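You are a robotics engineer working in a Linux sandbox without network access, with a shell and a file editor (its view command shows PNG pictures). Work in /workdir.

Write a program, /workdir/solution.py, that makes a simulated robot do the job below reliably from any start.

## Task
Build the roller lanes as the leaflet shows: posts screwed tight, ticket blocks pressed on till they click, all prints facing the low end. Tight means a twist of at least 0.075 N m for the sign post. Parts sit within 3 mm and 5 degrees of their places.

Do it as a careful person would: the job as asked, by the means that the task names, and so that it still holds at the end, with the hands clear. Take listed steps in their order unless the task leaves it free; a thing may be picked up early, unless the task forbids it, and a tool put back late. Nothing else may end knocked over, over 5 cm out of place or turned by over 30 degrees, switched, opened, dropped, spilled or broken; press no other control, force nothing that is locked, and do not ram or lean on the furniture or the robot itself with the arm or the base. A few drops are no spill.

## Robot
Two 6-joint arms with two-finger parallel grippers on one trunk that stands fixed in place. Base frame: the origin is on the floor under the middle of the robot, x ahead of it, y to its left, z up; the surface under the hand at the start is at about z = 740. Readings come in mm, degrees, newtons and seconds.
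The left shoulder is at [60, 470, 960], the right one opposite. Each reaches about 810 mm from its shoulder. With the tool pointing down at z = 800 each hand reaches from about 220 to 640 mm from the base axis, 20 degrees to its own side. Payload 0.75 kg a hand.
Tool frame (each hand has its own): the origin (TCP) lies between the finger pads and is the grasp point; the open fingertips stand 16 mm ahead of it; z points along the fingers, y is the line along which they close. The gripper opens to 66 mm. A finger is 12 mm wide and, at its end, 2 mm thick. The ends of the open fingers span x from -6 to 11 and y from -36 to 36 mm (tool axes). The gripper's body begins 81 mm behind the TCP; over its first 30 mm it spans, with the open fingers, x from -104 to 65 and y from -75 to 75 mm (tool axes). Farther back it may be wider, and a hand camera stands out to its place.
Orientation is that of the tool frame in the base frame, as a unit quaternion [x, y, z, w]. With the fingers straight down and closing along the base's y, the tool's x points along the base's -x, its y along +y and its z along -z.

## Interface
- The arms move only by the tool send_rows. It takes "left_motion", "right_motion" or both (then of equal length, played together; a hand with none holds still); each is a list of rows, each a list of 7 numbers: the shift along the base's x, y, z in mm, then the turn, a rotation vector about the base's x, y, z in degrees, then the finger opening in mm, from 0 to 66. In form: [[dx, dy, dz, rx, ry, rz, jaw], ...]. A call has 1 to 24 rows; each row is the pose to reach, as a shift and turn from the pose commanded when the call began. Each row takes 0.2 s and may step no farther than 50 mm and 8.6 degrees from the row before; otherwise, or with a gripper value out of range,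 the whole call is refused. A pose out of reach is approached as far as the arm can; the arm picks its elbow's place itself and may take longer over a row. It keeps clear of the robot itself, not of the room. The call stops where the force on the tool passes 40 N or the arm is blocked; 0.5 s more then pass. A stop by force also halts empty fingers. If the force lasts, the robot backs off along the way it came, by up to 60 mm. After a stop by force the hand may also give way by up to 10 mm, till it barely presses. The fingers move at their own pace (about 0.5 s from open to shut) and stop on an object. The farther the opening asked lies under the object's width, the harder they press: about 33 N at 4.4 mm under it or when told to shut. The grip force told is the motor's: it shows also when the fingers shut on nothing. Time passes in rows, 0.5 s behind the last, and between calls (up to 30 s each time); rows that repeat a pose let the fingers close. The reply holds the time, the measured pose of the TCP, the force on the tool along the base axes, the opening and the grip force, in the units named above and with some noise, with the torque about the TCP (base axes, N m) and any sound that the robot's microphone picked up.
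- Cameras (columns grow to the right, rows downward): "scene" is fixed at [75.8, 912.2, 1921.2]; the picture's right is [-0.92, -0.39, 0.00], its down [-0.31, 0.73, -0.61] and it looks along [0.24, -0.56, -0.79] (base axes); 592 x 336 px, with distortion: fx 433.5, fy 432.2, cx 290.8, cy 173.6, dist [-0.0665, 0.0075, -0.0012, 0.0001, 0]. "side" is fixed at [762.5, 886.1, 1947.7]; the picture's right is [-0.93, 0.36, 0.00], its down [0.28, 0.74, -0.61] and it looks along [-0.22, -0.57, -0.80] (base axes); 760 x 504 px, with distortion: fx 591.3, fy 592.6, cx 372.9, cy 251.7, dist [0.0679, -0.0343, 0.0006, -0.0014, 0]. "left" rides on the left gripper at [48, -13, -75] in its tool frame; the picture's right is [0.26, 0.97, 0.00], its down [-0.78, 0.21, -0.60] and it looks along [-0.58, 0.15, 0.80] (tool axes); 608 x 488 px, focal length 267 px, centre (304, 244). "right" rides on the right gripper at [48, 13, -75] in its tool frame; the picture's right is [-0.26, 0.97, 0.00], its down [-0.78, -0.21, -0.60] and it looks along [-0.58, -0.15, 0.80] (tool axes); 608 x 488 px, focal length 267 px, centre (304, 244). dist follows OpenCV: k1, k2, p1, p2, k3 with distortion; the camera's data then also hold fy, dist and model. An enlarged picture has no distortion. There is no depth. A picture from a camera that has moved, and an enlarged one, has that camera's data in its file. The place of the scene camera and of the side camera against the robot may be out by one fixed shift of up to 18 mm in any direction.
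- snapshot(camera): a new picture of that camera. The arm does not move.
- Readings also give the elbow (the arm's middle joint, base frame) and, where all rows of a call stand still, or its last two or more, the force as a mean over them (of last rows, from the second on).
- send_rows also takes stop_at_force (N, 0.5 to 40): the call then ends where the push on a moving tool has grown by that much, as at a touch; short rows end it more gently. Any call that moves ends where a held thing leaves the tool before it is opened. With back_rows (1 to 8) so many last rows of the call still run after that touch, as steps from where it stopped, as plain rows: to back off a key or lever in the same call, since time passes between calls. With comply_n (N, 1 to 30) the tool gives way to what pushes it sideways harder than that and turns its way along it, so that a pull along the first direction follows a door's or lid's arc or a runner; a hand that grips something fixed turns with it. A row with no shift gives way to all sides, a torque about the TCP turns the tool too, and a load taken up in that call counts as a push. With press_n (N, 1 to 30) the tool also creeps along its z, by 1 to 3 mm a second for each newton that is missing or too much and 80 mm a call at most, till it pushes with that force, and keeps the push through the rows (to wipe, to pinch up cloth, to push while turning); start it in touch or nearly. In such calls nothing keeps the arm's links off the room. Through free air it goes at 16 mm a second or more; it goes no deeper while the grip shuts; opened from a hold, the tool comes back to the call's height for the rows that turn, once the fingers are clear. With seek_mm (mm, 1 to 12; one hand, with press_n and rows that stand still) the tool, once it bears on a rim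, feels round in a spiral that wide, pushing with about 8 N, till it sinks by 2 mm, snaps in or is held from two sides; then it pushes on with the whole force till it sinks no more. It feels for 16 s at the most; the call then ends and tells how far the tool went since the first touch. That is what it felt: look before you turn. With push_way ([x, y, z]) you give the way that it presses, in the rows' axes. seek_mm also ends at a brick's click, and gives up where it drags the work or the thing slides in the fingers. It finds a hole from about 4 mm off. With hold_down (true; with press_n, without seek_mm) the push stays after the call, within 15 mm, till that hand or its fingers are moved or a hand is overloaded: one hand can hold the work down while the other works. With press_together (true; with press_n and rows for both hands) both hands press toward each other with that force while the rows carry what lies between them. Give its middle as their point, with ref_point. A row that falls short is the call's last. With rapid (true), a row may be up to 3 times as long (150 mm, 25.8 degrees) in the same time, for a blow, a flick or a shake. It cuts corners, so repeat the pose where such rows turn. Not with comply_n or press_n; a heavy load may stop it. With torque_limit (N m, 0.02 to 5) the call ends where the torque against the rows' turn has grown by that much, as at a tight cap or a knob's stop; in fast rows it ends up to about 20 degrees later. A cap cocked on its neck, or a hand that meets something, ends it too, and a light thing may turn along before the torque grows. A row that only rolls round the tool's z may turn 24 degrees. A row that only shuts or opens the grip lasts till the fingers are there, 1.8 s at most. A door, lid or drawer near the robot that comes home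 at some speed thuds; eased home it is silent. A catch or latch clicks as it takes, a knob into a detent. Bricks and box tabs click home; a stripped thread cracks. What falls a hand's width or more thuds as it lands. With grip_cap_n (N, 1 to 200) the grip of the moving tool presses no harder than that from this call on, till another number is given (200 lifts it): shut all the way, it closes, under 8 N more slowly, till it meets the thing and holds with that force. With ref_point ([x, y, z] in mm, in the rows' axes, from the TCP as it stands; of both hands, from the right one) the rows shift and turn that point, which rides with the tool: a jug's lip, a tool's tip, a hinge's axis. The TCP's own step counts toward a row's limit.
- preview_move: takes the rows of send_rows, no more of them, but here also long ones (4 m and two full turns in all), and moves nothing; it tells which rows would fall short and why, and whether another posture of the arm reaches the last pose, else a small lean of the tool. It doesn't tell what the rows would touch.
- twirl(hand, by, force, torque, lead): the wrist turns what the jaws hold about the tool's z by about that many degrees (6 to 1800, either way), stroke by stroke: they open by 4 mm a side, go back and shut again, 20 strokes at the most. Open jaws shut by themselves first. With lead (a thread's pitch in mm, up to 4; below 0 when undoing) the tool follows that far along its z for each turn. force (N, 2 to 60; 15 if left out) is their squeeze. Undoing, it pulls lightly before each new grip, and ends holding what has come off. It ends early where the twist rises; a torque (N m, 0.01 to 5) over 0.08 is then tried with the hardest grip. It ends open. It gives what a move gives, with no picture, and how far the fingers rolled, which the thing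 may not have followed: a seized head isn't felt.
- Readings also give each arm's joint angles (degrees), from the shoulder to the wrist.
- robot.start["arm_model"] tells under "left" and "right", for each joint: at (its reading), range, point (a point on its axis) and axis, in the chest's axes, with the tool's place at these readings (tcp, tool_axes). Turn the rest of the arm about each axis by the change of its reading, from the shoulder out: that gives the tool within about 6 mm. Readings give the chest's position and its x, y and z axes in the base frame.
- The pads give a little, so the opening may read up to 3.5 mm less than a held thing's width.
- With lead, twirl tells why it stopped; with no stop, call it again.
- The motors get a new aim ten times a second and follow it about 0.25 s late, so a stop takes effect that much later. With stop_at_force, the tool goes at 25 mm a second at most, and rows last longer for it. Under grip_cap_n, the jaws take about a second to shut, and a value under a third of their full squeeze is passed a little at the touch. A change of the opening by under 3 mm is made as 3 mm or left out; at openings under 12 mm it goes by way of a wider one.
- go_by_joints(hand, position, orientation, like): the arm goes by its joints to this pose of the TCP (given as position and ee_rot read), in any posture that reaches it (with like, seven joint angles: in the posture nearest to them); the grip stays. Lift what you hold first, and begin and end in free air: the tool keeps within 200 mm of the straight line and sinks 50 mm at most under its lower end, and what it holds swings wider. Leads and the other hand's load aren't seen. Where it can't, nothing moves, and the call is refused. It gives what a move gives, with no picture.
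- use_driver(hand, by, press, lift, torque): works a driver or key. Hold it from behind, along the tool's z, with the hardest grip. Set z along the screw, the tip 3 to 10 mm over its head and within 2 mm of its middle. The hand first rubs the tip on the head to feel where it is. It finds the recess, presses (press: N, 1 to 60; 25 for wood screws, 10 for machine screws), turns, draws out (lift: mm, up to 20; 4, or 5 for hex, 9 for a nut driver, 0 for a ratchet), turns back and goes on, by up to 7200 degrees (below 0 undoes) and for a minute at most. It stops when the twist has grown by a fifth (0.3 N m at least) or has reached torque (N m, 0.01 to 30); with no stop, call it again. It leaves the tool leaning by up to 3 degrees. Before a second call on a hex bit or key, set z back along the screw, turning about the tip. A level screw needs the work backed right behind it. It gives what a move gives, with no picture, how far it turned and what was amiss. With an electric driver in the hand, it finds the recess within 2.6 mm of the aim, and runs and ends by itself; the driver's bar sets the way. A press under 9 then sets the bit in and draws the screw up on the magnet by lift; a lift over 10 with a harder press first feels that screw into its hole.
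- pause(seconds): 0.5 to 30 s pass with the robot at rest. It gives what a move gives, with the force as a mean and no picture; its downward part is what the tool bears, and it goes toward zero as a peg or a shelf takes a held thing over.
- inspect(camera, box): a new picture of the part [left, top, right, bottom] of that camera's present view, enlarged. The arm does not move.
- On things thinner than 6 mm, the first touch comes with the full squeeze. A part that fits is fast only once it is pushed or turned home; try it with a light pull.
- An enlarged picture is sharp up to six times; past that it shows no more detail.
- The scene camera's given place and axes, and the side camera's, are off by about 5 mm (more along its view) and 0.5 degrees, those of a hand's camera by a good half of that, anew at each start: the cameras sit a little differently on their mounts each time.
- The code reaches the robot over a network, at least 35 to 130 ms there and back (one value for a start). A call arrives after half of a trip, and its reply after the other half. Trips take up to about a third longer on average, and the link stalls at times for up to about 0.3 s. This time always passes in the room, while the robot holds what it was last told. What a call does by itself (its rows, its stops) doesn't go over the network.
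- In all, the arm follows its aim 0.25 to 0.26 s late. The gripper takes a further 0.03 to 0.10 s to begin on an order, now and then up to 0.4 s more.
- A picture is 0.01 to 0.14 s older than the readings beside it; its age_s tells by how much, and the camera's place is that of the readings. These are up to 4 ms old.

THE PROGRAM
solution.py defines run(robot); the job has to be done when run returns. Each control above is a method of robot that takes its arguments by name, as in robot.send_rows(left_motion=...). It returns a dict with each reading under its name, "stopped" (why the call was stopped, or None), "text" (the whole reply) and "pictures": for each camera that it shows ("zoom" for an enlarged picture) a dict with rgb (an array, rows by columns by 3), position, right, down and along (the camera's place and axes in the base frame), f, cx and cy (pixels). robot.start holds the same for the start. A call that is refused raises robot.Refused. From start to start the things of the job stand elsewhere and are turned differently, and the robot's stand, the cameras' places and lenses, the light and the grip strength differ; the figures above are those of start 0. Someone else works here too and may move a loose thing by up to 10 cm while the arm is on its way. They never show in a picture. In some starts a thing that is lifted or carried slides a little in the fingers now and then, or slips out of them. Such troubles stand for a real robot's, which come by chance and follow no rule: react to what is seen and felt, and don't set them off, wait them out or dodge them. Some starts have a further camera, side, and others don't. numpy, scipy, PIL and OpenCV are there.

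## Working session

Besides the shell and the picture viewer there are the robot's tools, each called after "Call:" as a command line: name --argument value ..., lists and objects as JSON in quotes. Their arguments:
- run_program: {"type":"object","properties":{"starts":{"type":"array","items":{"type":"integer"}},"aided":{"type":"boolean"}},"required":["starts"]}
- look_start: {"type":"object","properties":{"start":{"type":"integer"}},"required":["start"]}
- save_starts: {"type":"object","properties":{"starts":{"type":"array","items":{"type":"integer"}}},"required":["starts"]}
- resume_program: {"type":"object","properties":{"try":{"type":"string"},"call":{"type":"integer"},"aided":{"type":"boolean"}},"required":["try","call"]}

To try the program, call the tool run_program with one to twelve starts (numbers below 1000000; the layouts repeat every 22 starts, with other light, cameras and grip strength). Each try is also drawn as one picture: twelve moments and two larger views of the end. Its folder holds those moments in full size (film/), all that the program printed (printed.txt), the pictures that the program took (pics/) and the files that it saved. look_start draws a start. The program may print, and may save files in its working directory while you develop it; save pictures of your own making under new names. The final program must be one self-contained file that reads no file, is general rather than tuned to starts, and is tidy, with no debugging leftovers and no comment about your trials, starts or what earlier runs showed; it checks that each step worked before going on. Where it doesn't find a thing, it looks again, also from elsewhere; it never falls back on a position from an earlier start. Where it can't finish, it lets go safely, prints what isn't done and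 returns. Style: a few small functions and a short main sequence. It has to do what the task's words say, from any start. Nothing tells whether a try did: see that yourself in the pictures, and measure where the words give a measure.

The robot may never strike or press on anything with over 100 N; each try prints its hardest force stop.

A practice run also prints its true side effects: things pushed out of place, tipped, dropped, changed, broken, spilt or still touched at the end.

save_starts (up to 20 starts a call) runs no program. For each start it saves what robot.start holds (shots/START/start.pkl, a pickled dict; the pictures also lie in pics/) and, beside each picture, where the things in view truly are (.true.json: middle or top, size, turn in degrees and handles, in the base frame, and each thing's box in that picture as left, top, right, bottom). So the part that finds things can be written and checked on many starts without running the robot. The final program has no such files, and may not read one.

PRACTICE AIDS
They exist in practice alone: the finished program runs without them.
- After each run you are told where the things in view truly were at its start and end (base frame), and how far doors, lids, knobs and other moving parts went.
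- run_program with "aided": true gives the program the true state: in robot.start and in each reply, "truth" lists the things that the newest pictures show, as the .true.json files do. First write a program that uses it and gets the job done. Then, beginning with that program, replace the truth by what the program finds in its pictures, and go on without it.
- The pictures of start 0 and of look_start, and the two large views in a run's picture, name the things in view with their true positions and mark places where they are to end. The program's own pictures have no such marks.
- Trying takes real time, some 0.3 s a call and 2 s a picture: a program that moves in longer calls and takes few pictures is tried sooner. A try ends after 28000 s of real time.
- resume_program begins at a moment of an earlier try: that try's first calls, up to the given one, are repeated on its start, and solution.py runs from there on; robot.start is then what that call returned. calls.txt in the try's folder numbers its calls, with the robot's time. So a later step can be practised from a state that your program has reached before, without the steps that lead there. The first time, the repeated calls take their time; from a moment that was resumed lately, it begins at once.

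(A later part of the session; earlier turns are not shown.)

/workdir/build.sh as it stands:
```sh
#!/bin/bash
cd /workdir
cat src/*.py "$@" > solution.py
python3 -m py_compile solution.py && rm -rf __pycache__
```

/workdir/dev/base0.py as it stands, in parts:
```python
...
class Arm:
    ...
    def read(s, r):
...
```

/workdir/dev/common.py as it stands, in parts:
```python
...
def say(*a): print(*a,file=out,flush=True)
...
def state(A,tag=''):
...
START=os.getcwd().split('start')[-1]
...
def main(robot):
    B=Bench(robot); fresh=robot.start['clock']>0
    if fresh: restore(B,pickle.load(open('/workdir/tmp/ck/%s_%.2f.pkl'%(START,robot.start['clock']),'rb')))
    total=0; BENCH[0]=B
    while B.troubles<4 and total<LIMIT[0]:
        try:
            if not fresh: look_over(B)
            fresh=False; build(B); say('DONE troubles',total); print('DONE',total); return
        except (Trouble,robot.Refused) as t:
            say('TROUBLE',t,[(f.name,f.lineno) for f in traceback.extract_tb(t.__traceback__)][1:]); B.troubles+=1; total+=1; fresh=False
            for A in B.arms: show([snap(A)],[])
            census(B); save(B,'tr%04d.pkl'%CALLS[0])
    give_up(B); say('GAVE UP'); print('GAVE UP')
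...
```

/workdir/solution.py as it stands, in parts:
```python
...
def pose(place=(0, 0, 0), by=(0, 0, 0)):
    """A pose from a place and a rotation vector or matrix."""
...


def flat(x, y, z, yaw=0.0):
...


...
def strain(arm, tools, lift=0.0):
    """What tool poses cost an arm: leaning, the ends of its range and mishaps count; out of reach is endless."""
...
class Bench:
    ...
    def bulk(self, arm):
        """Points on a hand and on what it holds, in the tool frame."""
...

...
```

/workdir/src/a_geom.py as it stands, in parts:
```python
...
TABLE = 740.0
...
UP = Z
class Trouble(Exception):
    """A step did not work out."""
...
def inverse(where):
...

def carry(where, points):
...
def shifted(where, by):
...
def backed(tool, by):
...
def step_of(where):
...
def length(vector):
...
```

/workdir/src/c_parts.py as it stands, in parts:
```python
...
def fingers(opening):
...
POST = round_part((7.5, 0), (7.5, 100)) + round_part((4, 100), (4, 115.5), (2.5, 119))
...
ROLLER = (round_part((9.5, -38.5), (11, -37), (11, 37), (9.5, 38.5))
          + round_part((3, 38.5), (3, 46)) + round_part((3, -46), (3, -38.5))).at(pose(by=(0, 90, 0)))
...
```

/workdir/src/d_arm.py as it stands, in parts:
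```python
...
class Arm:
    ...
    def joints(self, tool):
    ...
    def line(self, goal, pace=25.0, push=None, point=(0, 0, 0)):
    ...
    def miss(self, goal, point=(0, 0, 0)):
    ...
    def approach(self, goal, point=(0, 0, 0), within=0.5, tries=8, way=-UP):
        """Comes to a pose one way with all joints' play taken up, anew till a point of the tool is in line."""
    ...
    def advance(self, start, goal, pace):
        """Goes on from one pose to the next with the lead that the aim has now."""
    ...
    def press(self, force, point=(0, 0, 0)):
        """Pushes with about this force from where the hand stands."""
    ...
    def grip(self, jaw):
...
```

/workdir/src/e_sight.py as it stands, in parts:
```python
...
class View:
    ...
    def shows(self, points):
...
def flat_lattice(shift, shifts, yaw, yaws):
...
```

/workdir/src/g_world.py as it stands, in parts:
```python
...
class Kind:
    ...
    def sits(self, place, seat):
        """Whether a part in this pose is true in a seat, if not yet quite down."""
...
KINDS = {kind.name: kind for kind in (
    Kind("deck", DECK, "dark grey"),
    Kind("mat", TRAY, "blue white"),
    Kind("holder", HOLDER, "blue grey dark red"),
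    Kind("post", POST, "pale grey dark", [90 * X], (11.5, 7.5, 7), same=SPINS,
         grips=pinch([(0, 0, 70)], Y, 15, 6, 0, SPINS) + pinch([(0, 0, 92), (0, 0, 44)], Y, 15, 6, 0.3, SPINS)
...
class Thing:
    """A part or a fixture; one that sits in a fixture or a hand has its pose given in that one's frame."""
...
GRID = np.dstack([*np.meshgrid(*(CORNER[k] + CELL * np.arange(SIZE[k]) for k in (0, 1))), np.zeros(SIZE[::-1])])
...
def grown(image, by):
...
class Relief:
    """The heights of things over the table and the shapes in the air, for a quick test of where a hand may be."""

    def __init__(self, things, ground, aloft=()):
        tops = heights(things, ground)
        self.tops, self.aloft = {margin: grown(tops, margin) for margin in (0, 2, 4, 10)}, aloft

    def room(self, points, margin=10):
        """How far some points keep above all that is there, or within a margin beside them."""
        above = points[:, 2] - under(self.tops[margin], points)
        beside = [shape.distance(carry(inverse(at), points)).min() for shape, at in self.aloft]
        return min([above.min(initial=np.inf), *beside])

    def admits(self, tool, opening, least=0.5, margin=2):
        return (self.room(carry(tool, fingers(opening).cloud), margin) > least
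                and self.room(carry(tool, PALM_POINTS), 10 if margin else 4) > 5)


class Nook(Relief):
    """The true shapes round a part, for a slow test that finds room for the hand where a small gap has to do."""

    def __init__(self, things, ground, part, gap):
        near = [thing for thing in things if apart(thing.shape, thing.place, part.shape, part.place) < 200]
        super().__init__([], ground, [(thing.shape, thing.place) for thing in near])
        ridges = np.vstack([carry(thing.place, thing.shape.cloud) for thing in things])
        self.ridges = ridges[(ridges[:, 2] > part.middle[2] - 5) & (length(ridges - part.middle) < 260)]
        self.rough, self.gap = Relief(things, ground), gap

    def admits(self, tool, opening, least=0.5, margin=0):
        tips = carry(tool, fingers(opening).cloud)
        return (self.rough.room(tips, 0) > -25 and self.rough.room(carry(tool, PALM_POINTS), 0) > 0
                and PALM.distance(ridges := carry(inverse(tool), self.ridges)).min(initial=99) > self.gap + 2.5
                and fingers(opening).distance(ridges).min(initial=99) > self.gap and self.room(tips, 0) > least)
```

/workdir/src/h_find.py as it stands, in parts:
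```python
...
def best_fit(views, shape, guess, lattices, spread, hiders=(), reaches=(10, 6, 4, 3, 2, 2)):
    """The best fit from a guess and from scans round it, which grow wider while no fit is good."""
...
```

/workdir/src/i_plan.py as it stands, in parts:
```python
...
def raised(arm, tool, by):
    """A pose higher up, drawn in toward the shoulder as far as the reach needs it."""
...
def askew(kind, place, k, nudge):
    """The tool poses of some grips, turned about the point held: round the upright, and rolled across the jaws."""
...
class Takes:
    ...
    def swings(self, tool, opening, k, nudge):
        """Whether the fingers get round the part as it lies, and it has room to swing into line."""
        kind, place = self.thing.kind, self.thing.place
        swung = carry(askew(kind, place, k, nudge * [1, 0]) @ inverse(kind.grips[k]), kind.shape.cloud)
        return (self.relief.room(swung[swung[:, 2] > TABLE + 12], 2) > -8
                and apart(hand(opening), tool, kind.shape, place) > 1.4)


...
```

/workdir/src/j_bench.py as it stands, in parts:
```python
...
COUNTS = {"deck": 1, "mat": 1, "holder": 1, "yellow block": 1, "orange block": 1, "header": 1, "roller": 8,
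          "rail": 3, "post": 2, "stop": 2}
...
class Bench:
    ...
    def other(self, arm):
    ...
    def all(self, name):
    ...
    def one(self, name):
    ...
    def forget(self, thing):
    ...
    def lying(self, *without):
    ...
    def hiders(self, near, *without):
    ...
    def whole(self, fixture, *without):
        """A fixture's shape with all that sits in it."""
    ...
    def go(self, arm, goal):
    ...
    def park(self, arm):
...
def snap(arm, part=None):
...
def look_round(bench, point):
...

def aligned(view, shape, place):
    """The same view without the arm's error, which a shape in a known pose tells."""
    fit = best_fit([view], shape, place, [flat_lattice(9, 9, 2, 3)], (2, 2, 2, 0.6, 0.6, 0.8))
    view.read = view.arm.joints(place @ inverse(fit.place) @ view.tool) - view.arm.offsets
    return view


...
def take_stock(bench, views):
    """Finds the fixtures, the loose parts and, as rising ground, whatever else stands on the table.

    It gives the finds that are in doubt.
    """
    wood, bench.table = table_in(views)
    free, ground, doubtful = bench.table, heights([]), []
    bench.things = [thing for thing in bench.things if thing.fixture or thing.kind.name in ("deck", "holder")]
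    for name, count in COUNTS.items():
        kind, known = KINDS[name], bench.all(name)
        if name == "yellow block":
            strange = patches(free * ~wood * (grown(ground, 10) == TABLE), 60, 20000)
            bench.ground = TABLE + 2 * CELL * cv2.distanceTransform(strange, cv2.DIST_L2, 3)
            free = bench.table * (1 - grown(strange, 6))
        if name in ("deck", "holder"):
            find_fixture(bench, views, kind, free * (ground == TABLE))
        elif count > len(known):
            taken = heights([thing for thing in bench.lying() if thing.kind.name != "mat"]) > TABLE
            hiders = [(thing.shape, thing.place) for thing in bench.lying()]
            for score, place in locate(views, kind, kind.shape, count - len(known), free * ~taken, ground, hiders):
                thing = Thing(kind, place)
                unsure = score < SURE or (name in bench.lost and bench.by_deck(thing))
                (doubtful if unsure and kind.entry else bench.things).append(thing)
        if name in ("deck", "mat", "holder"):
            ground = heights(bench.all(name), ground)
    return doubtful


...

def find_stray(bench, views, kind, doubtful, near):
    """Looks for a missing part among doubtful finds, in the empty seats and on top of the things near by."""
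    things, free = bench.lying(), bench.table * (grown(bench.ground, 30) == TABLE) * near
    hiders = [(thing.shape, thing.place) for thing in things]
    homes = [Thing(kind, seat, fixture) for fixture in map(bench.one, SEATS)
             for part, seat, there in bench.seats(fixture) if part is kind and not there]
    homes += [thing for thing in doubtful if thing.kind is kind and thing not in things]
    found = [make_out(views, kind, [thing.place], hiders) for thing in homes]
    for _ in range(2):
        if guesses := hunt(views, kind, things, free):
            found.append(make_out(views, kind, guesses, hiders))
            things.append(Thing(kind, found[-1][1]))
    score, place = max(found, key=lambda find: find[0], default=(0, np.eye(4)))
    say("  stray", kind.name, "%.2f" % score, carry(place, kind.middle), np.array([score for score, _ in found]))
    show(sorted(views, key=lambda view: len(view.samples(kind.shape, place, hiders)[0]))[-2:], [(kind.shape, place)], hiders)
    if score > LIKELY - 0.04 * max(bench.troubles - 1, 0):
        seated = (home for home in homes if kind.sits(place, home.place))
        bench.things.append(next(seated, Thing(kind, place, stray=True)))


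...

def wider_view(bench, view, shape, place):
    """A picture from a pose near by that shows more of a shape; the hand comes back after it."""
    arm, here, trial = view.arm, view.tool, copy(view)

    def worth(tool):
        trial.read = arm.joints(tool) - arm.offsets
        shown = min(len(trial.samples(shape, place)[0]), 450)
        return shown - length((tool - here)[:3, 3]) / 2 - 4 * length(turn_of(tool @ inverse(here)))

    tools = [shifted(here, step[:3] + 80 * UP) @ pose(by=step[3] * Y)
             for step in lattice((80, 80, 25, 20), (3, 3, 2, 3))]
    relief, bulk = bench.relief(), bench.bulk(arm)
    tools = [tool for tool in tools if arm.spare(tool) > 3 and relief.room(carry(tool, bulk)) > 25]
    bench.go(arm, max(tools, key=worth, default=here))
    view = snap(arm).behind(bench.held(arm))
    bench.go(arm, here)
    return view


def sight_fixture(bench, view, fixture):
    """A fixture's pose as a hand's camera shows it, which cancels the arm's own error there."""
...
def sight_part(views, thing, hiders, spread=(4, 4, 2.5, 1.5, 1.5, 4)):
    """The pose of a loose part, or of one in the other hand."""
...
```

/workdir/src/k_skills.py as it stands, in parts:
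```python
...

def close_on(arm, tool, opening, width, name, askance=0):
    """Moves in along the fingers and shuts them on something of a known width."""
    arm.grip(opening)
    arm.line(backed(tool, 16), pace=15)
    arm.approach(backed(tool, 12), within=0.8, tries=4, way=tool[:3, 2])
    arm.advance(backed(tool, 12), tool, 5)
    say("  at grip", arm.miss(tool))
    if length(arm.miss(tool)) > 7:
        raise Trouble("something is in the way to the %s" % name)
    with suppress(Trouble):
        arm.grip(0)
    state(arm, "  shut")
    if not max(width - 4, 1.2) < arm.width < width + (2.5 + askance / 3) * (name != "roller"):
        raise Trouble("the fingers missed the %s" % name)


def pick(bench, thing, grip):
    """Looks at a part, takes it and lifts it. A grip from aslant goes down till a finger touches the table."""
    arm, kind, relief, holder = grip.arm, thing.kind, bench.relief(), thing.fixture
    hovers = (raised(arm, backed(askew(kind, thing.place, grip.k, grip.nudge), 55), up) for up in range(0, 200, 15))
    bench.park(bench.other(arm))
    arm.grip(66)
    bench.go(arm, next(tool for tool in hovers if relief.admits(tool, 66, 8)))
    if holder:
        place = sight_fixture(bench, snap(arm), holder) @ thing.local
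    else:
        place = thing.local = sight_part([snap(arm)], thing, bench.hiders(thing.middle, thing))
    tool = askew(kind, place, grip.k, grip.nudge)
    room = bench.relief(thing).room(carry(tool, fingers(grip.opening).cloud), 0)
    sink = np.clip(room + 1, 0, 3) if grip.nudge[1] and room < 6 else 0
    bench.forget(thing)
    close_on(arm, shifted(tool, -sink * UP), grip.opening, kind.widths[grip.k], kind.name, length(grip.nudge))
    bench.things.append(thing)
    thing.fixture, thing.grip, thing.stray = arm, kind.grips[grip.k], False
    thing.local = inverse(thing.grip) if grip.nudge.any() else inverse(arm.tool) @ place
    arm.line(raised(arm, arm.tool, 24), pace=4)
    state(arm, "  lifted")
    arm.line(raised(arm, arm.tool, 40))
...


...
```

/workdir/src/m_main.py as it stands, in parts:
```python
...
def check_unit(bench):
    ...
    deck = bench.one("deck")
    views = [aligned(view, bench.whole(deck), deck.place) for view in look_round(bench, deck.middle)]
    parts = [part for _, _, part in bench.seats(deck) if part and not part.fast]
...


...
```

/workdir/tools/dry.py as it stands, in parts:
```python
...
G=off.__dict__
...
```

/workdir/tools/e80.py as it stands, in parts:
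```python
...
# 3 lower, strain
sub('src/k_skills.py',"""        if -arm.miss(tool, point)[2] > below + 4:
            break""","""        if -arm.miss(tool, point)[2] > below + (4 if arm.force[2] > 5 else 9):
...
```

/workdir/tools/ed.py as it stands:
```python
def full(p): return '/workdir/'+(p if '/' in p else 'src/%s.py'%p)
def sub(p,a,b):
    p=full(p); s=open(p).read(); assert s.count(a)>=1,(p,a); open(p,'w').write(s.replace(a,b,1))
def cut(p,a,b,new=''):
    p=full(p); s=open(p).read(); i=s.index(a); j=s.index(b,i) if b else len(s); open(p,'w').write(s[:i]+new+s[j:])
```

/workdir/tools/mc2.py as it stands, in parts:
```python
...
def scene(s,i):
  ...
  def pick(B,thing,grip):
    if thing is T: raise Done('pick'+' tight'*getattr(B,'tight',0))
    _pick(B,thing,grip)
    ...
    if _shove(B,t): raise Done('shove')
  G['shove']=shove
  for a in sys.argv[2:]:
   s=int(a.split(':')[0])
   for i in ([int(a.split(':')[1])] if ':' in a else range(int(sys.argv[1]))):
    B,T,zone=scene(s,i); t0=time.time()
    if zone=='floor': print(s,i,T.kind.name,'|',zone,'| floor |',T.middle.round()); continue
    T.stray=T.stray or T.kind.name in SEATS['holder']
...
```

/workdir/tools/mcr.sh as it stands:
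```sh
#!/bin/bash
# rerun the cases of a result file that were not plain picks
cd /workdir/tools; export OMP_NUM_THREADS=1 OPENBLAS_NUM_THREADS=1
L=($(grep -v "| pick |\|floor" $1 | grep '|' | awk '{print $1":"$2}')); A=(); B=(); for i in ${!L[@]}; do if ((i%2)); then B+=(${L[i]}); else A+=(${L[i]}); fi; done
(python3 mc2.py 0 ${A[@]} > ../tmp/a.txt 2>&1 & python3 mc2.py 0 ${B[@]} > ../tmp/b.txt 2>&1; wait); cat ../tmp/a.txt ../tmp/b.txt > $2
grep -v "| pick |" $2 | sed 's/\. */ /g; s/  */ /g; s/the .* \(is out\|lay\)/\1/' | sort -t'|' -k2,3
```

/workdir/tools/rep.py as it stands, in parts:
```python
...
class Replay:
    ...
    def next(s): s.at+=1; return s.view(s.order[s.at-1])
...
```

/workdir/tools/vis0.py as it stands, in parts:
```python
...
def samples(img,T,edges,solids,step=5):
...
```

```bash
cd /workdir/tools; python3 - <<'E'
from ed import *
sub('g_world','''for a quick test of where a hand may be."""

''','''for a quick test of where a hand may be."""
    give = 8

''')
sub('g_world','''where a small gap has to do."""

''','''where a small gap has to do."""
    give = 4

''')
sub('i_plan','''TABLE + 12], 2) > -8''','''TABLE + 12], 2) > -self.relief.give''')
cut('k_skills','def close_on(','    bench.things.append(thing)\n','''def close_on(arm, tool, opening, width, name, askance=0, settle=False):
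    """Moves in along the fingers and shuts them on something of a known width; they may settle lower half way."""
    arm.grip(opening)
    arm.line(backed(tool, 16), pace=15)
    arm.approach(backed(tool, 12), within=0.8, tries=4, way=tool[:3, 2])
    arm.advance(backed(tool, 12), tool, 5)
    say("  at grip", arm.miss(tool))
    if length(arm.miss(tool)) > 7:
        raise Trouble("something is in the way to the %s" % name)
    with suppress(Trouble):
        if settle:
            arm.grip(width + 3)
            arm.press(-2 * UP)
            say("  settled", arm.miss(tool), arm.width)
        arm.grip(0)
    state(arm, "  shut")
    if not max(width - 4, 1.2) < arm.width < width + (2.5 + askance / 3) * (name != "roller"):
        raise Trouble("the fingers missed the %s" % name)


def pick(bench, thing, grip):
    """Looks at a part, takes it and lifts it. A grip from aslant goes down till a finger touches the table."""
    arm, kind, relief, holder = grip.arm, thing.kind, bench.relief(), thing.fixture
    over = backed(askew(kind, thing.place, grip.k, grip.nudge), 55)
    up = next(up for up in range(0, 200, 15) if relief.admits(raised(arm, over, up), 66, 8))
    bench.park(bench.other(arm))
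    arm.grip(66)
    bench.go(arm, raised(arm, over, up))
    if holder:
        place = sight_fixture(bench, snap(arm), holder) @ thing.local
    else:
        place = thing.local = sight_part([snap(arm)], thing, bench.hiders(thing.middle, thing))
    tool = askew(kind, place, grip.k, grip.nudge)
    if up and not holder:
        arm.grip(grip.opening)
        arm.line(raised(arm, backed(tool, 16), up + 25))
    room = bench.relief(thing).room(carry(tool, fingers(grip.opening).cloud), 0)
    low = grip.nudge[1] != 0 and room < 6
    bench.forget(thing)
    close_on(arm, shifted(tool, -np.clip(room + 1, 0, 3) * low * UP), grip.opening, kind.widths[grip.k], kind.name,
             length(grip.nudge), low and kind.shape in (ROLLER, POST) and abs(tool[2, 1]) > 0.3)
''')
sub('j_bench','''    """The same view without the arm's error, which a shape in a known pose tells."""
    fit = best_fit([view], shape, place, [flat_lattice(9, 9, 2, 3)], (2, 2, 2, 0.6, 0.6, 0.8))
    view.read = view.arm.joints(place @ inverse(fit.place) @ view.tool) - view.arm.offsets
    return view
''','''    """The same views without the arm's error, which the deck tells where enough of it shows."""
    shape, place = bench.whole(bench.one("deck")), bench.one("deck").place
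    for view in (view for view in views if len(view.samples(shape, place)[0]) > 150):
        fit = best_fit([view], shape, place, [flat_lattice(9, 9, 2, 3)], (2, 2, 2, 0.6, 0.6, 0.8))
        say("    align", "%.2f" % fit.share, fit.count, step_of(inverse(place) @ fit.place))
        if fit.share > 0.5:
            view.read = view.arm.joints(place @ inverse(fit.place) @ view.tool) - view.arm.offsets
    return views
''')
sub('j_bench','def aligned(view, shape, place):','def aligned(bench, views):')
sub('m_main','[aligned(view, bench.whole(deck), deck.place) for view in look_round(bench, deck.middle)]','aligned(bench, look_round(bench, deck.middle))')
cut('j_bench','def find_stray(','    hiders = [','''def find_stray(bench, views, kind, doubtful, spot, radius):
    """Looks round a spot for a missing part: among doubtful finds, in the empty seats and on top of things."""
    views = views + aligned(bench, look_round(bench, spot))
    things, near = bench.lying(), length((GRID - spot)[..., :2]) < radius
    free = bench.table * (grown(bench.ground, 30) == TABLE) * near
''')
cut('j_bench','        bench.things.append(next(seated','def wider_view(','''        return next(seated, Thing(kind, place, stray=True))


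def find_missing(bench, views, doubtful):
    """Looks for missing parts where they were last seen, later everywhere, and once more where they seem to be."""
    missing = [KINDS[name] for name, count in COUNTS.items() for _ in range(count - len(bench.all(name)))]
    for kind in (kind for kind in missing if kind.entry):
        traced = bench.troubles < 3 and kind.name in bench.lost
        spot, radius = (bench.lost[kind.name], 220) if traced else (bench.one("deck").middle, np.inf)
        thing = find_stray(bench, aligned(bench, views), kind, doubtful, spot, radius)
        if thing and thing.stray and length((thing.middle - spot)[:2]) > 70:
            thing = find_stray(bench, views, kind, doubtful + [thing], thing.middle, 130)
        bench.things += [thing] * bool(thing)


''')
E
sed -n '/^def find_stray/,/^def find_missing/p' ../src/j_bench.py; cat t105.py | head -30
```

```text
def find_stray(bench, views, kind, doubtful, spot, radius):
    """Looks round a spot for a missing part: among doubtful finds, in the empty seats and on top of things."""
    views = views + aligned(bench, look_round(bench, spot))
    things, near = bench.lying(), length((GRID - spot)[..., :2]) < radius
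    free = bench.table * (grown(bench.ground, 30) == TABLE) * near
    hiders = [(thing.shape, thing.place) for thing in things]
    homes = [Thing(kind, seat, fixture) for fixture in map(bench.one, SEATS)
             for part, seat, there in bench.seats(fixture) if part is kind and not there]
    homes += [thing for thing in doubtful if thing.kind is kind and thing not in things]
    found = [make_out(views, kind, [thing.place], hiders) for thing in homes]
    for _ in range(2):
        if guesses := hunt(views, kind, things, free):
            found.append(make_out(views, kind, guesses, hiders))
            things.append(Thing(kind, found[-1][1]))
    score, place = max(found, key=lambda find: find[0], default=(0, np.eye(4)))
    say("  stray", kind.name, "%.2f" % score, carry(place, kind.middle), np.array([score for score, _ in found]))
    show(sorted(views, key=lambda view: len(view.samples(kind.shape, place, hiders)[0]))[-2:], [(kind.shape, place)], hiders)
    if score > LIKELY - 0.04 * max(bench.troubles - 1, 0):
        seated = (home for home in homes if kind.sits(place, home.place))
        return next(seated, Thing(kind, place, stray=True))


def find_missing(bench, views, doubtful):
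"""overlap of stray finds with known things"""
from lr import *
import re,os
for f in sorted(glob.glob('/workdir/runs/0*/stray*.pkl')):
    d=os.path.dirname(f); run,start=re.search(r'(\d+)_start(\d+)',d).groups(); n=int(f[-7:-4])
    try:
        d,B,L=load(int(run),start); restore(B,f)
    except Exception as e: print(f,e); continue
    txt=open(d+'/out.txt').read(); m=re.search(r'  stray (\D+) (-?[\d.]+) .*\n    \[s%03d\]'%n,txt)
    if not m or float(m[2])<.55: continue
    kind=KINDS[m[1]]; place=[e for e in L if e['kind']=='show' and e['n']==n][0]['places'][0]
    inside=carry(place,(kind.shape.cloud+kind.pivot)/2)
    ov={t.kind.name:round(float((t.shape.distance(carry(inverse(t.place),inside))<0).mean()),2) for t in B.lying() if t.kind.name!='mat' and (t.shape.distance(carry(inverse(t.place),inside))<0).any()}
    T=[e for e in L if e['kind']=='truth' and e['n']>=n][:1]; name={'post':'sign post','rail':'side rail','roller':'roller','stop':'front stop','header':'header sign'}.get(kind.name,'?')
    off=min([length(carry(place,kind.middle)-t['centre']) for e in T for t in e['truth'] if name in t['name']],default=-1)
    print(run,start,n,kind.name,m[2],carry(place,kind.middle).round(),'true off %.0f'%off,ov,flush=True)
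```

```bash
cd /workdir/tools; python3 - <<'E'
from ed import *
sub('j_bench','''for home in homes if kind.sits(place, home.place))''','''for home in homes if kind.sits(place, home.place) and not home.stray)''')
sub('tools/mc2.py',"    B,T,zone=scene(s,i);","    B,T,zone=scene(s,i) if s<20 else (*__import__('t140').s20(),'s20');")
sub('tools/mc2.py',"  G['shove']=shove\n","""  G['shove']=shove
  _choose=G['choose']
  def choose(B,th,sets,gap=None):
    r=_choose(B,th,sets,gap); B.tight=' gap %s'%gap if gap else ''; return r
  G['choose']=choose
""")
sub('tools/mc2.py',"' tight'*getattr(B,'tight',0)","B.tight")
E
echo "20 0 x | y | z" >> ../tmp/mc_1.txt; time ./mcr.sh ../tmp/mc_1.txt ../tmp/mc_2.txt
```

```text
1 17 roller | on deck | pick gap 1 | [ 334 -202 772 ] [-49 91 11 ] 45s
18 4 roller | on deck | pick gap 1 | [309 37 772 ] [ 34 104 11 ] 42s
18 9 roller | on deck | pick gap 1 | [362 -20 772 ] [-25 53 11 ] 43s
5 3 roller | on deck | pick gap 1 | [331 59 772 ] [46 90 11 ] 45s
0 1 roller | on deck | pick gap 3 5 | [423 106 772 ] [-35 46 11 ] 26s
10 4 stop | on deck | pick gap 3 5 | [364 128 797 ] [-51 -83 36 ] 4s
11 18 yellow block | on deck | pick gap 3 5 | [398 -1 770 ] [ -55 -105 9 ] 18s
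14 11 stop | on deck | pick gap 3 5 | [385 51 800 ] [-46 -89 38 ] 7s
14 23 stop | on deck | pick gap 3 5 | [373 -39 797 ] [ 45 -90 36 ] 4s
16 1 roller | on deck | pick gap 3 5 | [537 -19 772 ] [46 98 11 ] 15s
19 5 stop | on deck | pick gap 3 5 | [ 432 -172 800 ] [ 41 -64 38 ] 3s
3 5 header | on deck | pick gap 3 5 | [577 -28 773 ] [ -7 134 12 ] 2s
4 15 roller | on deck | pick gap 3 5 | [501 26 772 ] [55 94 11 ] 28s
4 21 yellow block | on deck | pick gap 3 5 | [300 129 770 ] [ -54 -104 9 ] 11s
6 3 roller | on deck | pick gap 3 5 | [545 63 772 ] [-74 91 11 ] 31s
7 3 roller | on deck | pick gap 3 5 | [527 -14 772 ] [-39 108 11 ] 19s
20 0 yellow block | s20 | pick gap 1 | [539 125 749 ] [ 32 168 -12 ] 8s
11 14 roller | table deck | shove | [593 128 751 ] [139 25 -10 ] 21s
6 6 post | table deck | shove | [616 70 748 ] [-74 162 -14 ] 21s
13 4 rail | table | other | [225 -28 748 ] [ -6 -197 -13 ] 14s
6 1 header | table | pick gap 3 5 | [ 738 -173 752 ] [178 263 -9 ] 2s
14 24 header | table | shove | [ 674 -126 746 ] [ 97 220 -15 ] 6s
16 2 header | table | shove | [ 751 -343 746 ] [386 287 -15 ] 2s
real	3m37.946s
user	6m47.014s
sys	0m3.514s
```

```bash
cd /workdir; sed -i 's/while B.troubles<4 and/while B.troubles<5 and/' dev/common.py; cat > dev/chaos2.py <<'E'
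LIMIT[0]=18
DICE=np.random.default_rng(int(START)+1000); DROPS={}
HARD={'post':[(0,80),(-50,70),(50,70),(-130,0),(0,160)],'rail':[(48,0),(-48,-40),(48,60)],'roller':[(48,85),(-48,85),(-30,60),(70,80),(135,20),(0,160)],'stop':[(48,-85),(-48,-85),(48,110),(0,-130)],
      'yellow block':[(-48,-100),(32,168),(48,108),(-135,60)],'orange block':[(48,-100),(-32,168),(-48,108),(135,-60)],'header':[(0,110),(0,165),(0,30)]}
ODDS={'post':.4,'rail':.25,'roller':.75,'stop':.35,'yellow block':.5,'orange block':.5,'header':.5}
_insert=insert
def insert(B,thing,seat,aside):
    name=thing.kind.name; A=thing.fixture; deck=B.one('deck')
    if not B.troubles and DROPS.get(name,0)<1+(name=='roller') and DICE.uniform()<ODDS[name]:
        R=B.relief()
        for _ in range(400):
            spot=HARD[name][DICE.integers(len(HARD[name]))]; mid=carry(deck.place,np.r_[spot+DICE.normal(0,6,2),0])
            for up in range(30,150,10):
                place=deck.place@seat@flat(0,0,0,DICE.uniform(-180,180))@pose(by=DICE.normal(0,20,3)); place=shifted(place,mid+up*UP-carry(place,thing.kind.middle)); tool=place@inverse(thing.local)
                if strain(A,tool[None])[0]<6 and R.room(carry(tool,B.bulk(A)))>12 and R.admits(tool,50,10):
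                    B.go(A,tool); DROPS[name]=DROPS.get(name,0)+1; say('DROP',name,spot,up)
                    A.grip(min(A.width+14,66)); A.grip(0); raise Trouble('dropped for practice')
    return _insert(B,thing,seat,aside)
E
./build.sh dev/common.py dev/chaos2.py; python3 -c "import ast;ast.parse(open('solution.py').read())"; cd tools; python3 dry.py 12 | tail -3
```

```text
spot inf 2.74881750153806 [577.49  43.71 761.     0.     0.   -80.92] [471.49  79.71 761.     0.     0.   -80.92]
12 OK 762 4882 146 4  y1.9n r1.2 o3.7n r5.4n h6.9n p4.6 p5.8 r0.7 r3.3 r5.6 r1.3 r1.0 r1.1 r0.7 r0.7 r0.5 r1.6 r1.4 y0.4 o3.7 s0.6 s1.9 h5.5 41s
```

Call:
run_program --starts '[34,122,42,27,40,26,29,55]' --aided true

```text
start 34: the program ran to its end; ended at 1271 s after 641 calls; force stops 0; side effects: none; picture: runs/051_start34/film.png
truly, at the start (base frame, mm): lane deck middle [579.0, 38.0, 756.0], turned -81.0 degrees; side rail middle [539.0, -160.0, 778.0], turned -93.0 degrees; side rail middle [536.0, -210.0, 778.0], turned -93.0 degrees; side rail middle [534.0, -260.0, 778.0], turned -93.0 degrees; roller middle [519.0, 288.0, 757.0], turned -99.0 degrees; roller middle [501.0, 470.0, 756.0], turned -103.0 degrees; roller middle [546.0, 402.0, 757.0], turned -90.0 degrees; roller middle [648.0, 512.0, 751.0], turned -36.0 degrees; roller middle [372.0, 363.0, 751.0], turned 134.0 degrees; roller middle [445.0, 222.0, 757.0], turned 21.0 degrees; roller middle [733.0, 235.0, 751.0], turned -93.0 degrees; roller middle [598.0, 278.0, 757.0], turned -90.0 degrees; front stop middle [445.0, -340.0, 774.0], turned -93.0 degrees; front stop middle [494.0, -343.0, 774.0], turned -93.0 degrees; header sign middle [759.0, -295.0, 765.0], turned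 88.0 degrees; sign post middle [571.0, -322.0, 815.0], turned -93.0 degrees
truly, at the end (base frame, mm): lane deck middle [469.0, 68.0, 756.0], turned -82.0 degrees; side rail middle [539.0, -160.0, 778.0], turned -93.0 degrees; side rail middle [536.0, -210.0, 778.0], turned -93.0 degrees; side rail middle [534.0, -260.0, 778.0], turned -93.0 degrees; roller middle [519.0, 288.0, 757.0], turned -99.0 degrees; roller middle [501.0, 470.0, 756.0], turned -103.0 degrees; roller middle [546.0, 402.0, 757.0], turned -90.0 degrees; roller middle [648.0, 512.0, 751.0], turned -36.0 degrees; roller middle [372.0, 363.0, 751.0], turned 134.0 degrees; roller middle [430.0, 666.0, 751.0], turned 156.0 degrees; roller middle [552.0, 684.0, 751.0], turned -93.0 degrees; roller middle [598.0, 278.0, 757.0], turned -90.0 degrees; front stop middle [445.0, -340.0, 774.0], turned -93.0 degrees; front stop middle [494.0, -343.0, 774.0], turned -93.0 degrees; header sign middle [475.0, -514.0, 765.0], turned 89.0 degrees; sign post middle [601.0, 37.0, 821.0], turned -129.0 degrees
CE.choice(spots, turns.shape[:2]), turns, (12, 10, 8), 0)[0]
                                                   ~~~~~~~~~~~~~^^^^^^^^^^^^^^^^^^^^^^^^
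  File "numpy/random/_generator.pyx", line 869, in numpy.random._generator.Generator.choice
ValueError: a cannot be empty unless no samples are taken

start 122: the program ran to its end; ended at 4385 s after 2029 calls; force stops 0; side effects: lanes stop on the floor; picture: runs/051_start122/film.png
truly, at the start (base frame, mm): lane deck middle [579.0, 37.0, 756.0], turned -81.0 degrees; side rail middle [539.0, -160.0, 778.0], turned -93.0 degrees; side rail middle [536.0, -210.0, 778.0], turned -93.0 degrees; side rail middle [534.0, -260.0, 778.0], turned -93.0 degrees; roller middle [519.0, 287.0, 757.0], turned -99.0 degrees; roller middle [501.0, 470.0, 756.0], turned -103.0 degrees; roller middle [546.0, 402.0, 757.0], turned -90.0 degrees; roller middle [648.0, 512.0, 751.0], turned -36.0 degrees; roller middle [372.0, 363.0, 751.0], turned 134.0 degrees; roller middle [445.0, 222.0, 757.0], turned 21.0 degrees; roller middle [733.0, 235.0, 751.0], turned -93.0 degrees; roller middle [598.0, 278.0, 757.0], turned -90.0 degrees; front stop middle [444.0, -341.0, 774.0], turned -93.0 degrees; front stop middle [494.0, -343.0, 774.0], turned -93.0 degrees; header sign middle [759.0, -295.0, 765.0], turned 88.0 degrees; sign post middle [570.0, -322.0, 815.0], turned -93.0 degrees
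truly, at the end (base frame, mm): lane deck middle [473.0, 70.0, 756.0], turned -83.0 degrees; side rail middle [460.0, 166.0, 784.0], turned -83.0 degrees; side rail middle [473.0, 70.0, 783.0], turned -83.0 degrees; side rail middle [485.0, -25.0, 783.0], turned -83.0 degrees; roller middle [551.0, 128.0, 795.0], turned 97.0 degrees; roller middle [419.0, 15.0, 780.0], turned -82.0 degrees; roller middle [562.0, 34.0, 795.0], turned -83.0 degrees; roller middle [456.0, 115.0, 785.0], turned -83.0 degrees; roller middle [468.0, 20.0, 785.0], turned -83.0 degrees; roller middle [515.0, 26.0, 790.0], turned 97.0 degrees; roller middle [503.0, 121.0, 790.0], turned -83.0 degrees; roller middle [408.0, 112.0, 780.0], turned 97.0 degrees; front stop middle [386.0, 12.0, 797.0], turned 97.0 degrees; front stop middle [304.0, -102.0, 4.0], turned 51.0 degrees; header sign middle [536.0, -535.0, 765.0], turned -2.0 degrees; sign post middle [592.0, 134.0, 821.0], turned 19.0 degrees
Not done: set stop, set header
GAVE UP

start 42: the program ran to its end; ended at 1896 s after 799 calls; force stops 0; side effects: none; picture: runs/051_start42/film.png
truly, at the start (base frame, mm): lane deck middle [409.0, 143.0, 756.0], turned -78.0 degrees; side rail middle [397.0, -55.0, 778.0], turned -90.0 degrees; side rail middle [398.0, -105.0, 778.0], turned -90.0 degrees; side rail middle [398.0, -155.0, 778.0], turned -90.0 degrees; roller middle [342.0, 502.0, 757.0], turned -90.0 degrees; roller middle [296.0, 613.0, 751.0], turned 43.0 degrees; roller middle [590.0, 573.0, 751.0], turned -148.0 degrees; roller middle [498.0, 502.0, 757.0], turned -90.0 degrees; roller middle [288.0, 269.0, 751.0], turned -15.0 degrees; roller middle [406.0, 636.0, 751.0], turned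 -41.0 degrees; roller middle [446.0, 378.0, 757.0], turned -90.0 degrees; roller middle [675.0, 97.0, 751.0], turned 173.0 degrees; front stop middle [313.0, -240.0, 774.0], turned -90.0 degrees; front stop middle [363.0, -240.0, 774.0], turned -90.0 degrees; header sign middle [701.0, -235.0, 765.0], turned 59.0 degrees; sign post middle [438.0, -215.0, 815.0], turned -90.0 degrees
truly, at the end (base frame, mm): lane deck middle [399.0, 150.0, 756.0], turned -74.0 degrees; side rail middle [397.0, -55.0, 778.0], turned -90.0 degrees; side rail middle [398.0, -105.0, 778.0], turned -90.0 degrees; side rail middle [398.0, -155.0, 778.0], turned -90.0 degrees; roller middle [342.0, 502.0, 757.0], turned -90.0 degrees; roller middle [296.0, 613.0, 751.0], turned 43.0 degrees; roller middle [590.0, 573.0, 751.0], turned -148.0 degrees; roller middle [498.0, 502.0, 757.0], turned -90.0 degrees; roller middle [288.0, 269.0, 751.0], turned -15.0 degrees; roller middle [406.0, 636.0, 751.0], turned -41.0 degrees; roller middle [446.0, 378.0, 757.0], turned -90.0 degrees; roller middle [349.0, 748.0, 751.0], turned -51.0 degrees; front stop middle [313.0, -240.0, 774.0], turned -90.0 degrees; front stop middle [363.0, -240.0, 774.0], turned -90.0 degrees; header sign middle [367.0, -412.0, 765.0], turned 149.0 degrees; sign post middle [533.0, 140.0, 821.0], turned -86.0 degrees
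Not done: set post, set rail, set rail, set rail, set roller, set roller, set roller, set roller, set roller, set roller, set roller, set roller, set yellow block, set orange block, set stop, set stop, set header
GAVE UP

start 27: the program ran to its end; ended at 3072 s after 1364 calls; force stops 0; side effects: none; picture: runs/051_start27/film.png
truly, at the start (base frame, mm): lane deck middle [503.0, 1.0, 756.0], turned 89.0 degrees; side rail middle [578.0, -180.0, 778.0], turned -106.0 degrees; side rail middle [564.0, -228.0, 778.0], turned -106.0 degrees; side rail middle [550.0, -276.0, 778.0], turned -106.0 degrees; roller middle [316.0, 353.0, 751.0], turned -113.0 degrees; roller middle [372.0, 495.0, 751.0], turned 23.0 degrees; roller middle [561.0, 459.0, 751.0], turned -51.0 degrees; roller middle [539.0, 335.0, 757.0], turned -90.0 degrees; roller middle [382.0, 211.0, 757.0], turned -90.0 degrees; roller middle [318.0, -95.0, 751.0], turned 111.0 degrees; roller middle [486.0, 211.0, 757.0], turned -90.0 degrees; roller middle [538.0, 211.0, 757.0], turned -90.0 degrees; front stop middle [444.0, -334.0, 774.0], turned -106.0 degrees; front stop middle [492.0, -348.0, 774.0], turned -106.0 degrees; header sign middle [538.0, -495.0, 765.0], turned -173.0 degrees; sign post middle [571.0, -345.0, 815.0], turned -106.0 degrees
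truly, at the end (base frame, mm): lane deck middle [417.0, 13.0, 756.0], turned 90.0 degrees; side rail middle [417.0, -83.0, 784.0], turned 90.0 degrees; side rail middle [417.0, 110.0, 784.0], turned 90.0 degrees; side rail middle [417.0, 14.0, 783.0], turned 90.0 degrees; roller middle [333.0, 61.0, 795.0], turned -90.0 degrees; roller middle [429.0, -36.0, 785.0], turned 90.0 degrees; roller middle [429.0, 61.0, 785.0], turned -90.0 degrees; roller middle [382.0, 60.0, 790.0], turned 90.0 degrees; roller middle [381.0, -35.0, 790.0], turned -90.0 degrees; roller middle [478.0, -34.0, 780.0], turned -90.0 degrees; roller middle [451.0, 137.0, 751.0], turned 179.0 degrees; roller middle [478.0, 60.0, 780.0], turned -90.0 degrees; front stop middle [444.0, -334.0, 774.0], turned -106.0 degrees; front stop middle [492.0, -348.0, 774.0], turned -106.0 degrees; header sign middle [538.0, -495.0, 765.0], turned -173.0 degrees; sign post middle [291.0, -35.0, 821.0], turned -150.0 degrees
Not done: set roller, set yellow block, set orange block, set stop, set stop, set header
GAVE UP

start 40: the program ran to its end; ended at 2324 s after 1140 calls; force stops 0; side effects: none; picture: runs/051_start40/film.png
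truly, at the start (base frame, mm): lane deck middle [515.0, 10.0, 756.0], turned 102.0 degrees; side rail middle [474.0, -183.0, 778.0], turned -89.0 degrees; side rail middle [476.0, -233.0, 778.0], turned -89.0 degrees; side rail middle [477.0, -283.0, 778.0], turned -89.0 degrees; roller middle [392.0, 352.0, 757.0], turned -90.0 degrees; roller middle [386.0, 462.0, 751.0], turned 165.0 degrees; roller middle [526.0, 353.0, 757.0], turned 91.0 degrees; roller middle [469.0, 210.0, 757.0], turned 99.0 degrees; roller middle [318.0, 35.0, 751.0], turned -87.0 degrees; roller middle [317.0, 207.0, 751.0], turned -47.0 degrees; roller middle [311.0, 330.0, 751.0], turned -112.0 degrees; roller middle [619.0, 226.0, 751.0], turned 63.0 degrees; front stop middle [394.0, -370.0, 774.0], turned -89.0 degrees; front stop middle [444.0, -368.0, 774.0], turned -89.0 degrees; header sign middle [723.0, -318.0, 765.0], turned 33.0 degrees; sign post middle [518.0, -342.0, 815.0], turned -89.0 degrees
truly, at the end (base frame, mm): lane deck middle [416.0, -4.0, 756.0], turned 90.0 degrees; side rail middle [415.0, 93.0, 784.0], turned 90.0 degrees; side rail middle [415.0, -4.0, 783.0], turned 90.0 degrees; side rail middle [415.0, -100.0, 784.0], turned 90.0 degrees; roller middle [379.0, -53.0, 790.0], turned 90.0 degrees; roller middle [427.0, 42.0, 785.0], turned -90.0 degrees; roller middle [427.0, -53.0, 785.0], turned 90.0 degrees; roller middle [475.0, 43.0, 780.0], turned 90.0 degrees; roller middle [331.0, -53.0, 795.0], turned -90.0 degrees; roller middle [339.0, 44.0, 803.0], turned 79.0 degrees; roller middle [475.0, -53.0, 780.0], turned 90.0 degrees; roller middle [380.0, 42.0, 790.0], turned -90.0 degrees; front stop middle [394.0, -370.0, 774.0], turned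 -89.0 degrees; front stop middle [444.0, -369.0, 774.0], turned -89.0 degrees; header sign middle [723.0, -318.0, 765.0], turned 33.0 degrees; sign post middle [290.0, 44.0, 821.0], turned 60.0 degrees
CE.choice(spots, turns.shape[:2]), turns, (12, 10, 8), 0)[0]
                                                   ~~~~~~~~~~~~~^^^^^^^^^^^^^^^^^^^^^^^^
  File "numpy/random/_generator.pyx", line 869, in numpy.random._generator.Generator.choice
ValueError: a cannot be empty unless no samples are taken

start 26: the program did not end by itself; ended at 1128 s after 495 calls; force stops 0; side effects: none; picture: runs/051_start26/film.png
truly, at the start (base frame, mm): lane deck middle [402.0, 80.0, 756.0], turned -88.0 degrees; side rail middle [430.0, -131.0, 778.0], turned -82.0 degrees; side rail middle [437.0, -181.0, 778.0], turned -82.0 degrees; side rail middle [443.0, -230.0, 778.0], turned -82.0 degrees; roller middle [273.0, 266.0, 751.0], turned 97.0 degrees; roller middle [385.0, 461.0, 757.0], turned -88.0 degrees; roller middle [298.0, 499.0, 755.0], turned 36.0 degrees; roller middle [613.0, 309.0, 751.0], turned 95.0 degrees; roller middle [337.0, 335.0, 757.0], turned -88.0 degrees; roller middle [389.0, 337.0, 757.0], turned -88.0 degrees; roller middle [505.0, 227.0, 751.0], turned -179.0 degrees; roller middle [434.0, 605.0, 751.0], turned -134.0 degrees; front stop middle [371.0, -326.0, 774.0], turned -82.0 degrees; front stop middle [420.0, -319.0, 774.0], turned -82.0 degrees; header sign middle [695.0, -75.0, 765.0], turned 17.0 degrees; sign post middle [491.0, -284.0, 815.0], turned -82.0 degrees
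truly, at the end (base frame, mm): lane deck middle [403.0, 79.0, 756.0], turned -88.0 degrees; side rail middle [430.0, -131.0, 778.0], turned -82.0 degrees; side rail middle [437.0, -181.0, 778.0], turned -82.0 degrees; side rail middle [443.0, -230.0, 778.0], turned -82.0 degrees; roller middle [273.0, 266.0, 751.0], turned 97.0 degrees; roller middle [385.0, 461.0, 757.0], turned -88.0 degrees; roller middle [298.0, 499.0, 755.0], turned 36.0 degrees; roller middle [613.0, 309.0, 751.0], turned 95.0 degrees; roller middle [337.0, 335.0, 757.0], turned -88.0 degrees; roller middle [389.0, 337.0, 757.0], turned -88.0 degrees; roller middle [505.0, 227.0, 751.0], turned -179.0 degrees; roller middle [434.0, 605.0, 751.0], turned -134.0 degrees; front stop middle [371.0, -326.0, 774.0], turned -82.0 degrees; front stop middle [420.0, -319.0, 774.0], turned -82.0 degrees; header sign middle [622.0, -465.0, 765.0], turned 62.0 degrees; sign post middle [531.0, 36.0, 821.0], turned -119.0 degrees

start 29: the program ran to its end; ended at 4813 s after 2258 calls; force stops 0; side effects: none; picture: runs/051_start29/film.png
truly, at the start (base frame, mm): lane deck middle [421.0, -57.0, 756.0], turned -89.0 degrees; side rail middle [380.0, -264.0, 778.0], turned -97.0 degrees; side rail middle [374.0, -314.0, 778.0], turned -97.0 degrees; side rail middle [368.0, -364.0, 778.0], turned -97.0 degrees; roller middle [482.0, 399.0, 754.0], turned -118.0 degrees; roller middle [555.0, 123.0, 754.0], turned 141.0 degrees; roller middle [299.0, 96.0, 751.0], turned 5.0 degrees; roller middle [459.0, 271.0, 757.0], turned 89.0 degrees; roller middle [354.0, 180.0, 757.0], turned -90.0 degrees; roller middle [574.0, 428.0, 751.0], turned -99.0 degrees; roller middle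 [280.0, 187.0, 751.0], turned -95.0 degrees; roller middle [655.0, -91.0, 751.0], turned -43.0 degrees; front stop middle [274.0, -438.0, 774.0], turned -97.0 degrees; front stop middle [323.0, -444.0, 774.0], turned -97.0 degrees; header sign middle [602.0, -309.0, 765.0], turned 126.0 degrees; sign post middle [401.0, -428.0, 815.0], turned -97.0 degrees
truly, at the end (base frame, mm): lane deck middle [422.0, -57.0, 756.0], turned -89.0 degrees; side rail middle [419.0, 39.0, 783.0], turned -89.0 degrees; side rail middle [422.0, -58.0, 783.0], turned -89.0 degrees; side rail middle [425.0, -153.0, 783.0], turned -88.0 degrees; roller middle [411.0, -106.0, 785.0], turned -88.0 degrees; roller middle [456.0, -9.0, 790.0], turned 91.0 degrees; roller middle [507.0, -104.0, 795.0], turned 92.0 degrees; roller middle [360.0, -11.0, 780.0], turned -89.0 degrees; roller middle [409.0, -8.0, 785.0], turned 91.0 degrees; roller middle [459.0, -105.0, 790.0], turned -88.0 degrees; roller middle [363.0, -108.0, 780.0], turned 92.0 degrees; roller middle [504.0, -8.0, 795.0], turned 91.0 degrees; front stop middle [330.0, -109.0, 797.0], turned -88.0 degrees; front stop middle [327.0, -10.0, 797.0], turned 91.0 degrees; header sign middle [546.0, -54.0, 886.0], turned -89.0 degrees; sign post middle [547.0, -6.0, 821.0], turned 33.0 degrees
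DONE 16

start 55: the program ran to its end; ended at 1382 s after 635 calls; force stops 0; side effects: none; picture: runs/051_start55/film.png
truly, at the start (base frame, mm): lane deck middle [521.0, 101.0, 756.0], turned -1.0 degrees; side rail middle [522.0, -103.0, 778.0], turned -103.0 degrees; side rail middle [511.0, -152.0, 778.0], turned -103.0 degrees; side rail middle [499.0, -201.0, 778.0], turned -103.0 degrees; roller middle [339.0, 515.0, 754.0], turned 170.0 degrees; roller middle [320.0, 372.0, 751.0], turned 95.0 degrees; roller middle [482.0, 552.0, 751.0], turned -19.0 degrees; roller middle [548.0, 452.0, 757.0], turned -90.0 degrees; roller middle [360.0, 143.0, 751.0], turned 84.0 degrees; roller middle [444.0, 328.0, 757.0], turned -90.0 degrees; roller middle [637.0, 549.0, 751.0], turned 154.0 degrees; roller middle [667.0, 279.0, 751.0], turned -94.0 degrees; front stop middle [397.0, -264.0, 774.0], turned -103.0 degrees; front stop middle [446.0, -275.0, 774.0], turned -103.0 degrees; header sign middle [326.0, -271.0, 765.0], turned -93.0 degrees; sign post middle [524.0, -268.0, 815.0], turned -103.0 degrees
truly, at the end (base frame, mm): lane deck middle [454.0, 101.0, 756.0], turned -1.0 degrees; side rail middle [522.0, -103.0, 778.0], turned -103.0 degrees; side rail middle [510.0, -152.0, 778.0], turned -103.0 degrees; side rail middle [499.0, -201.0, 778.0], turned -103.0 degrees; roller middle [339.0, 515.0, 754.0], turned 170.0 degrees; roller middle [320.0, 372.0, 751.0], turned 95.0 degrees; roller middle [482.0, 552.0, 751.0], turned -19.0 degrees; roller middle [548.0, 452.0, 757.0], turned -90.0 degrees; roller middle [448.0, 646.0, 751.0], turned 175.0 degrees; roller middle [444.0, 328.0, 757.0], turned -90.0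 degrees; roller middle [637.0, 549.0, 751.0], turned 154.0 degrees; roller middle [667.0, 279.0, 751.0], turned -94.0 degrees; front stop middle [397.0, -264.0, 774.0], turned -103.0 degrees; front stop middle [446.0, -275.0, 774.0], turned -103.0 degrees; header sign middle [326.0, -271.0, 765.0], turned -93.0 degrees; sign post middle [133.0, -108.0, 53.0], turned 132.0 degrees
Not done: set post, set rail, set rail, set rail, set roller, set roller, set roller, set roller, set roller, set roller, set roller, set roller, set yellow block, set orange block, set stop, set stop, set header
GAVE UP
```

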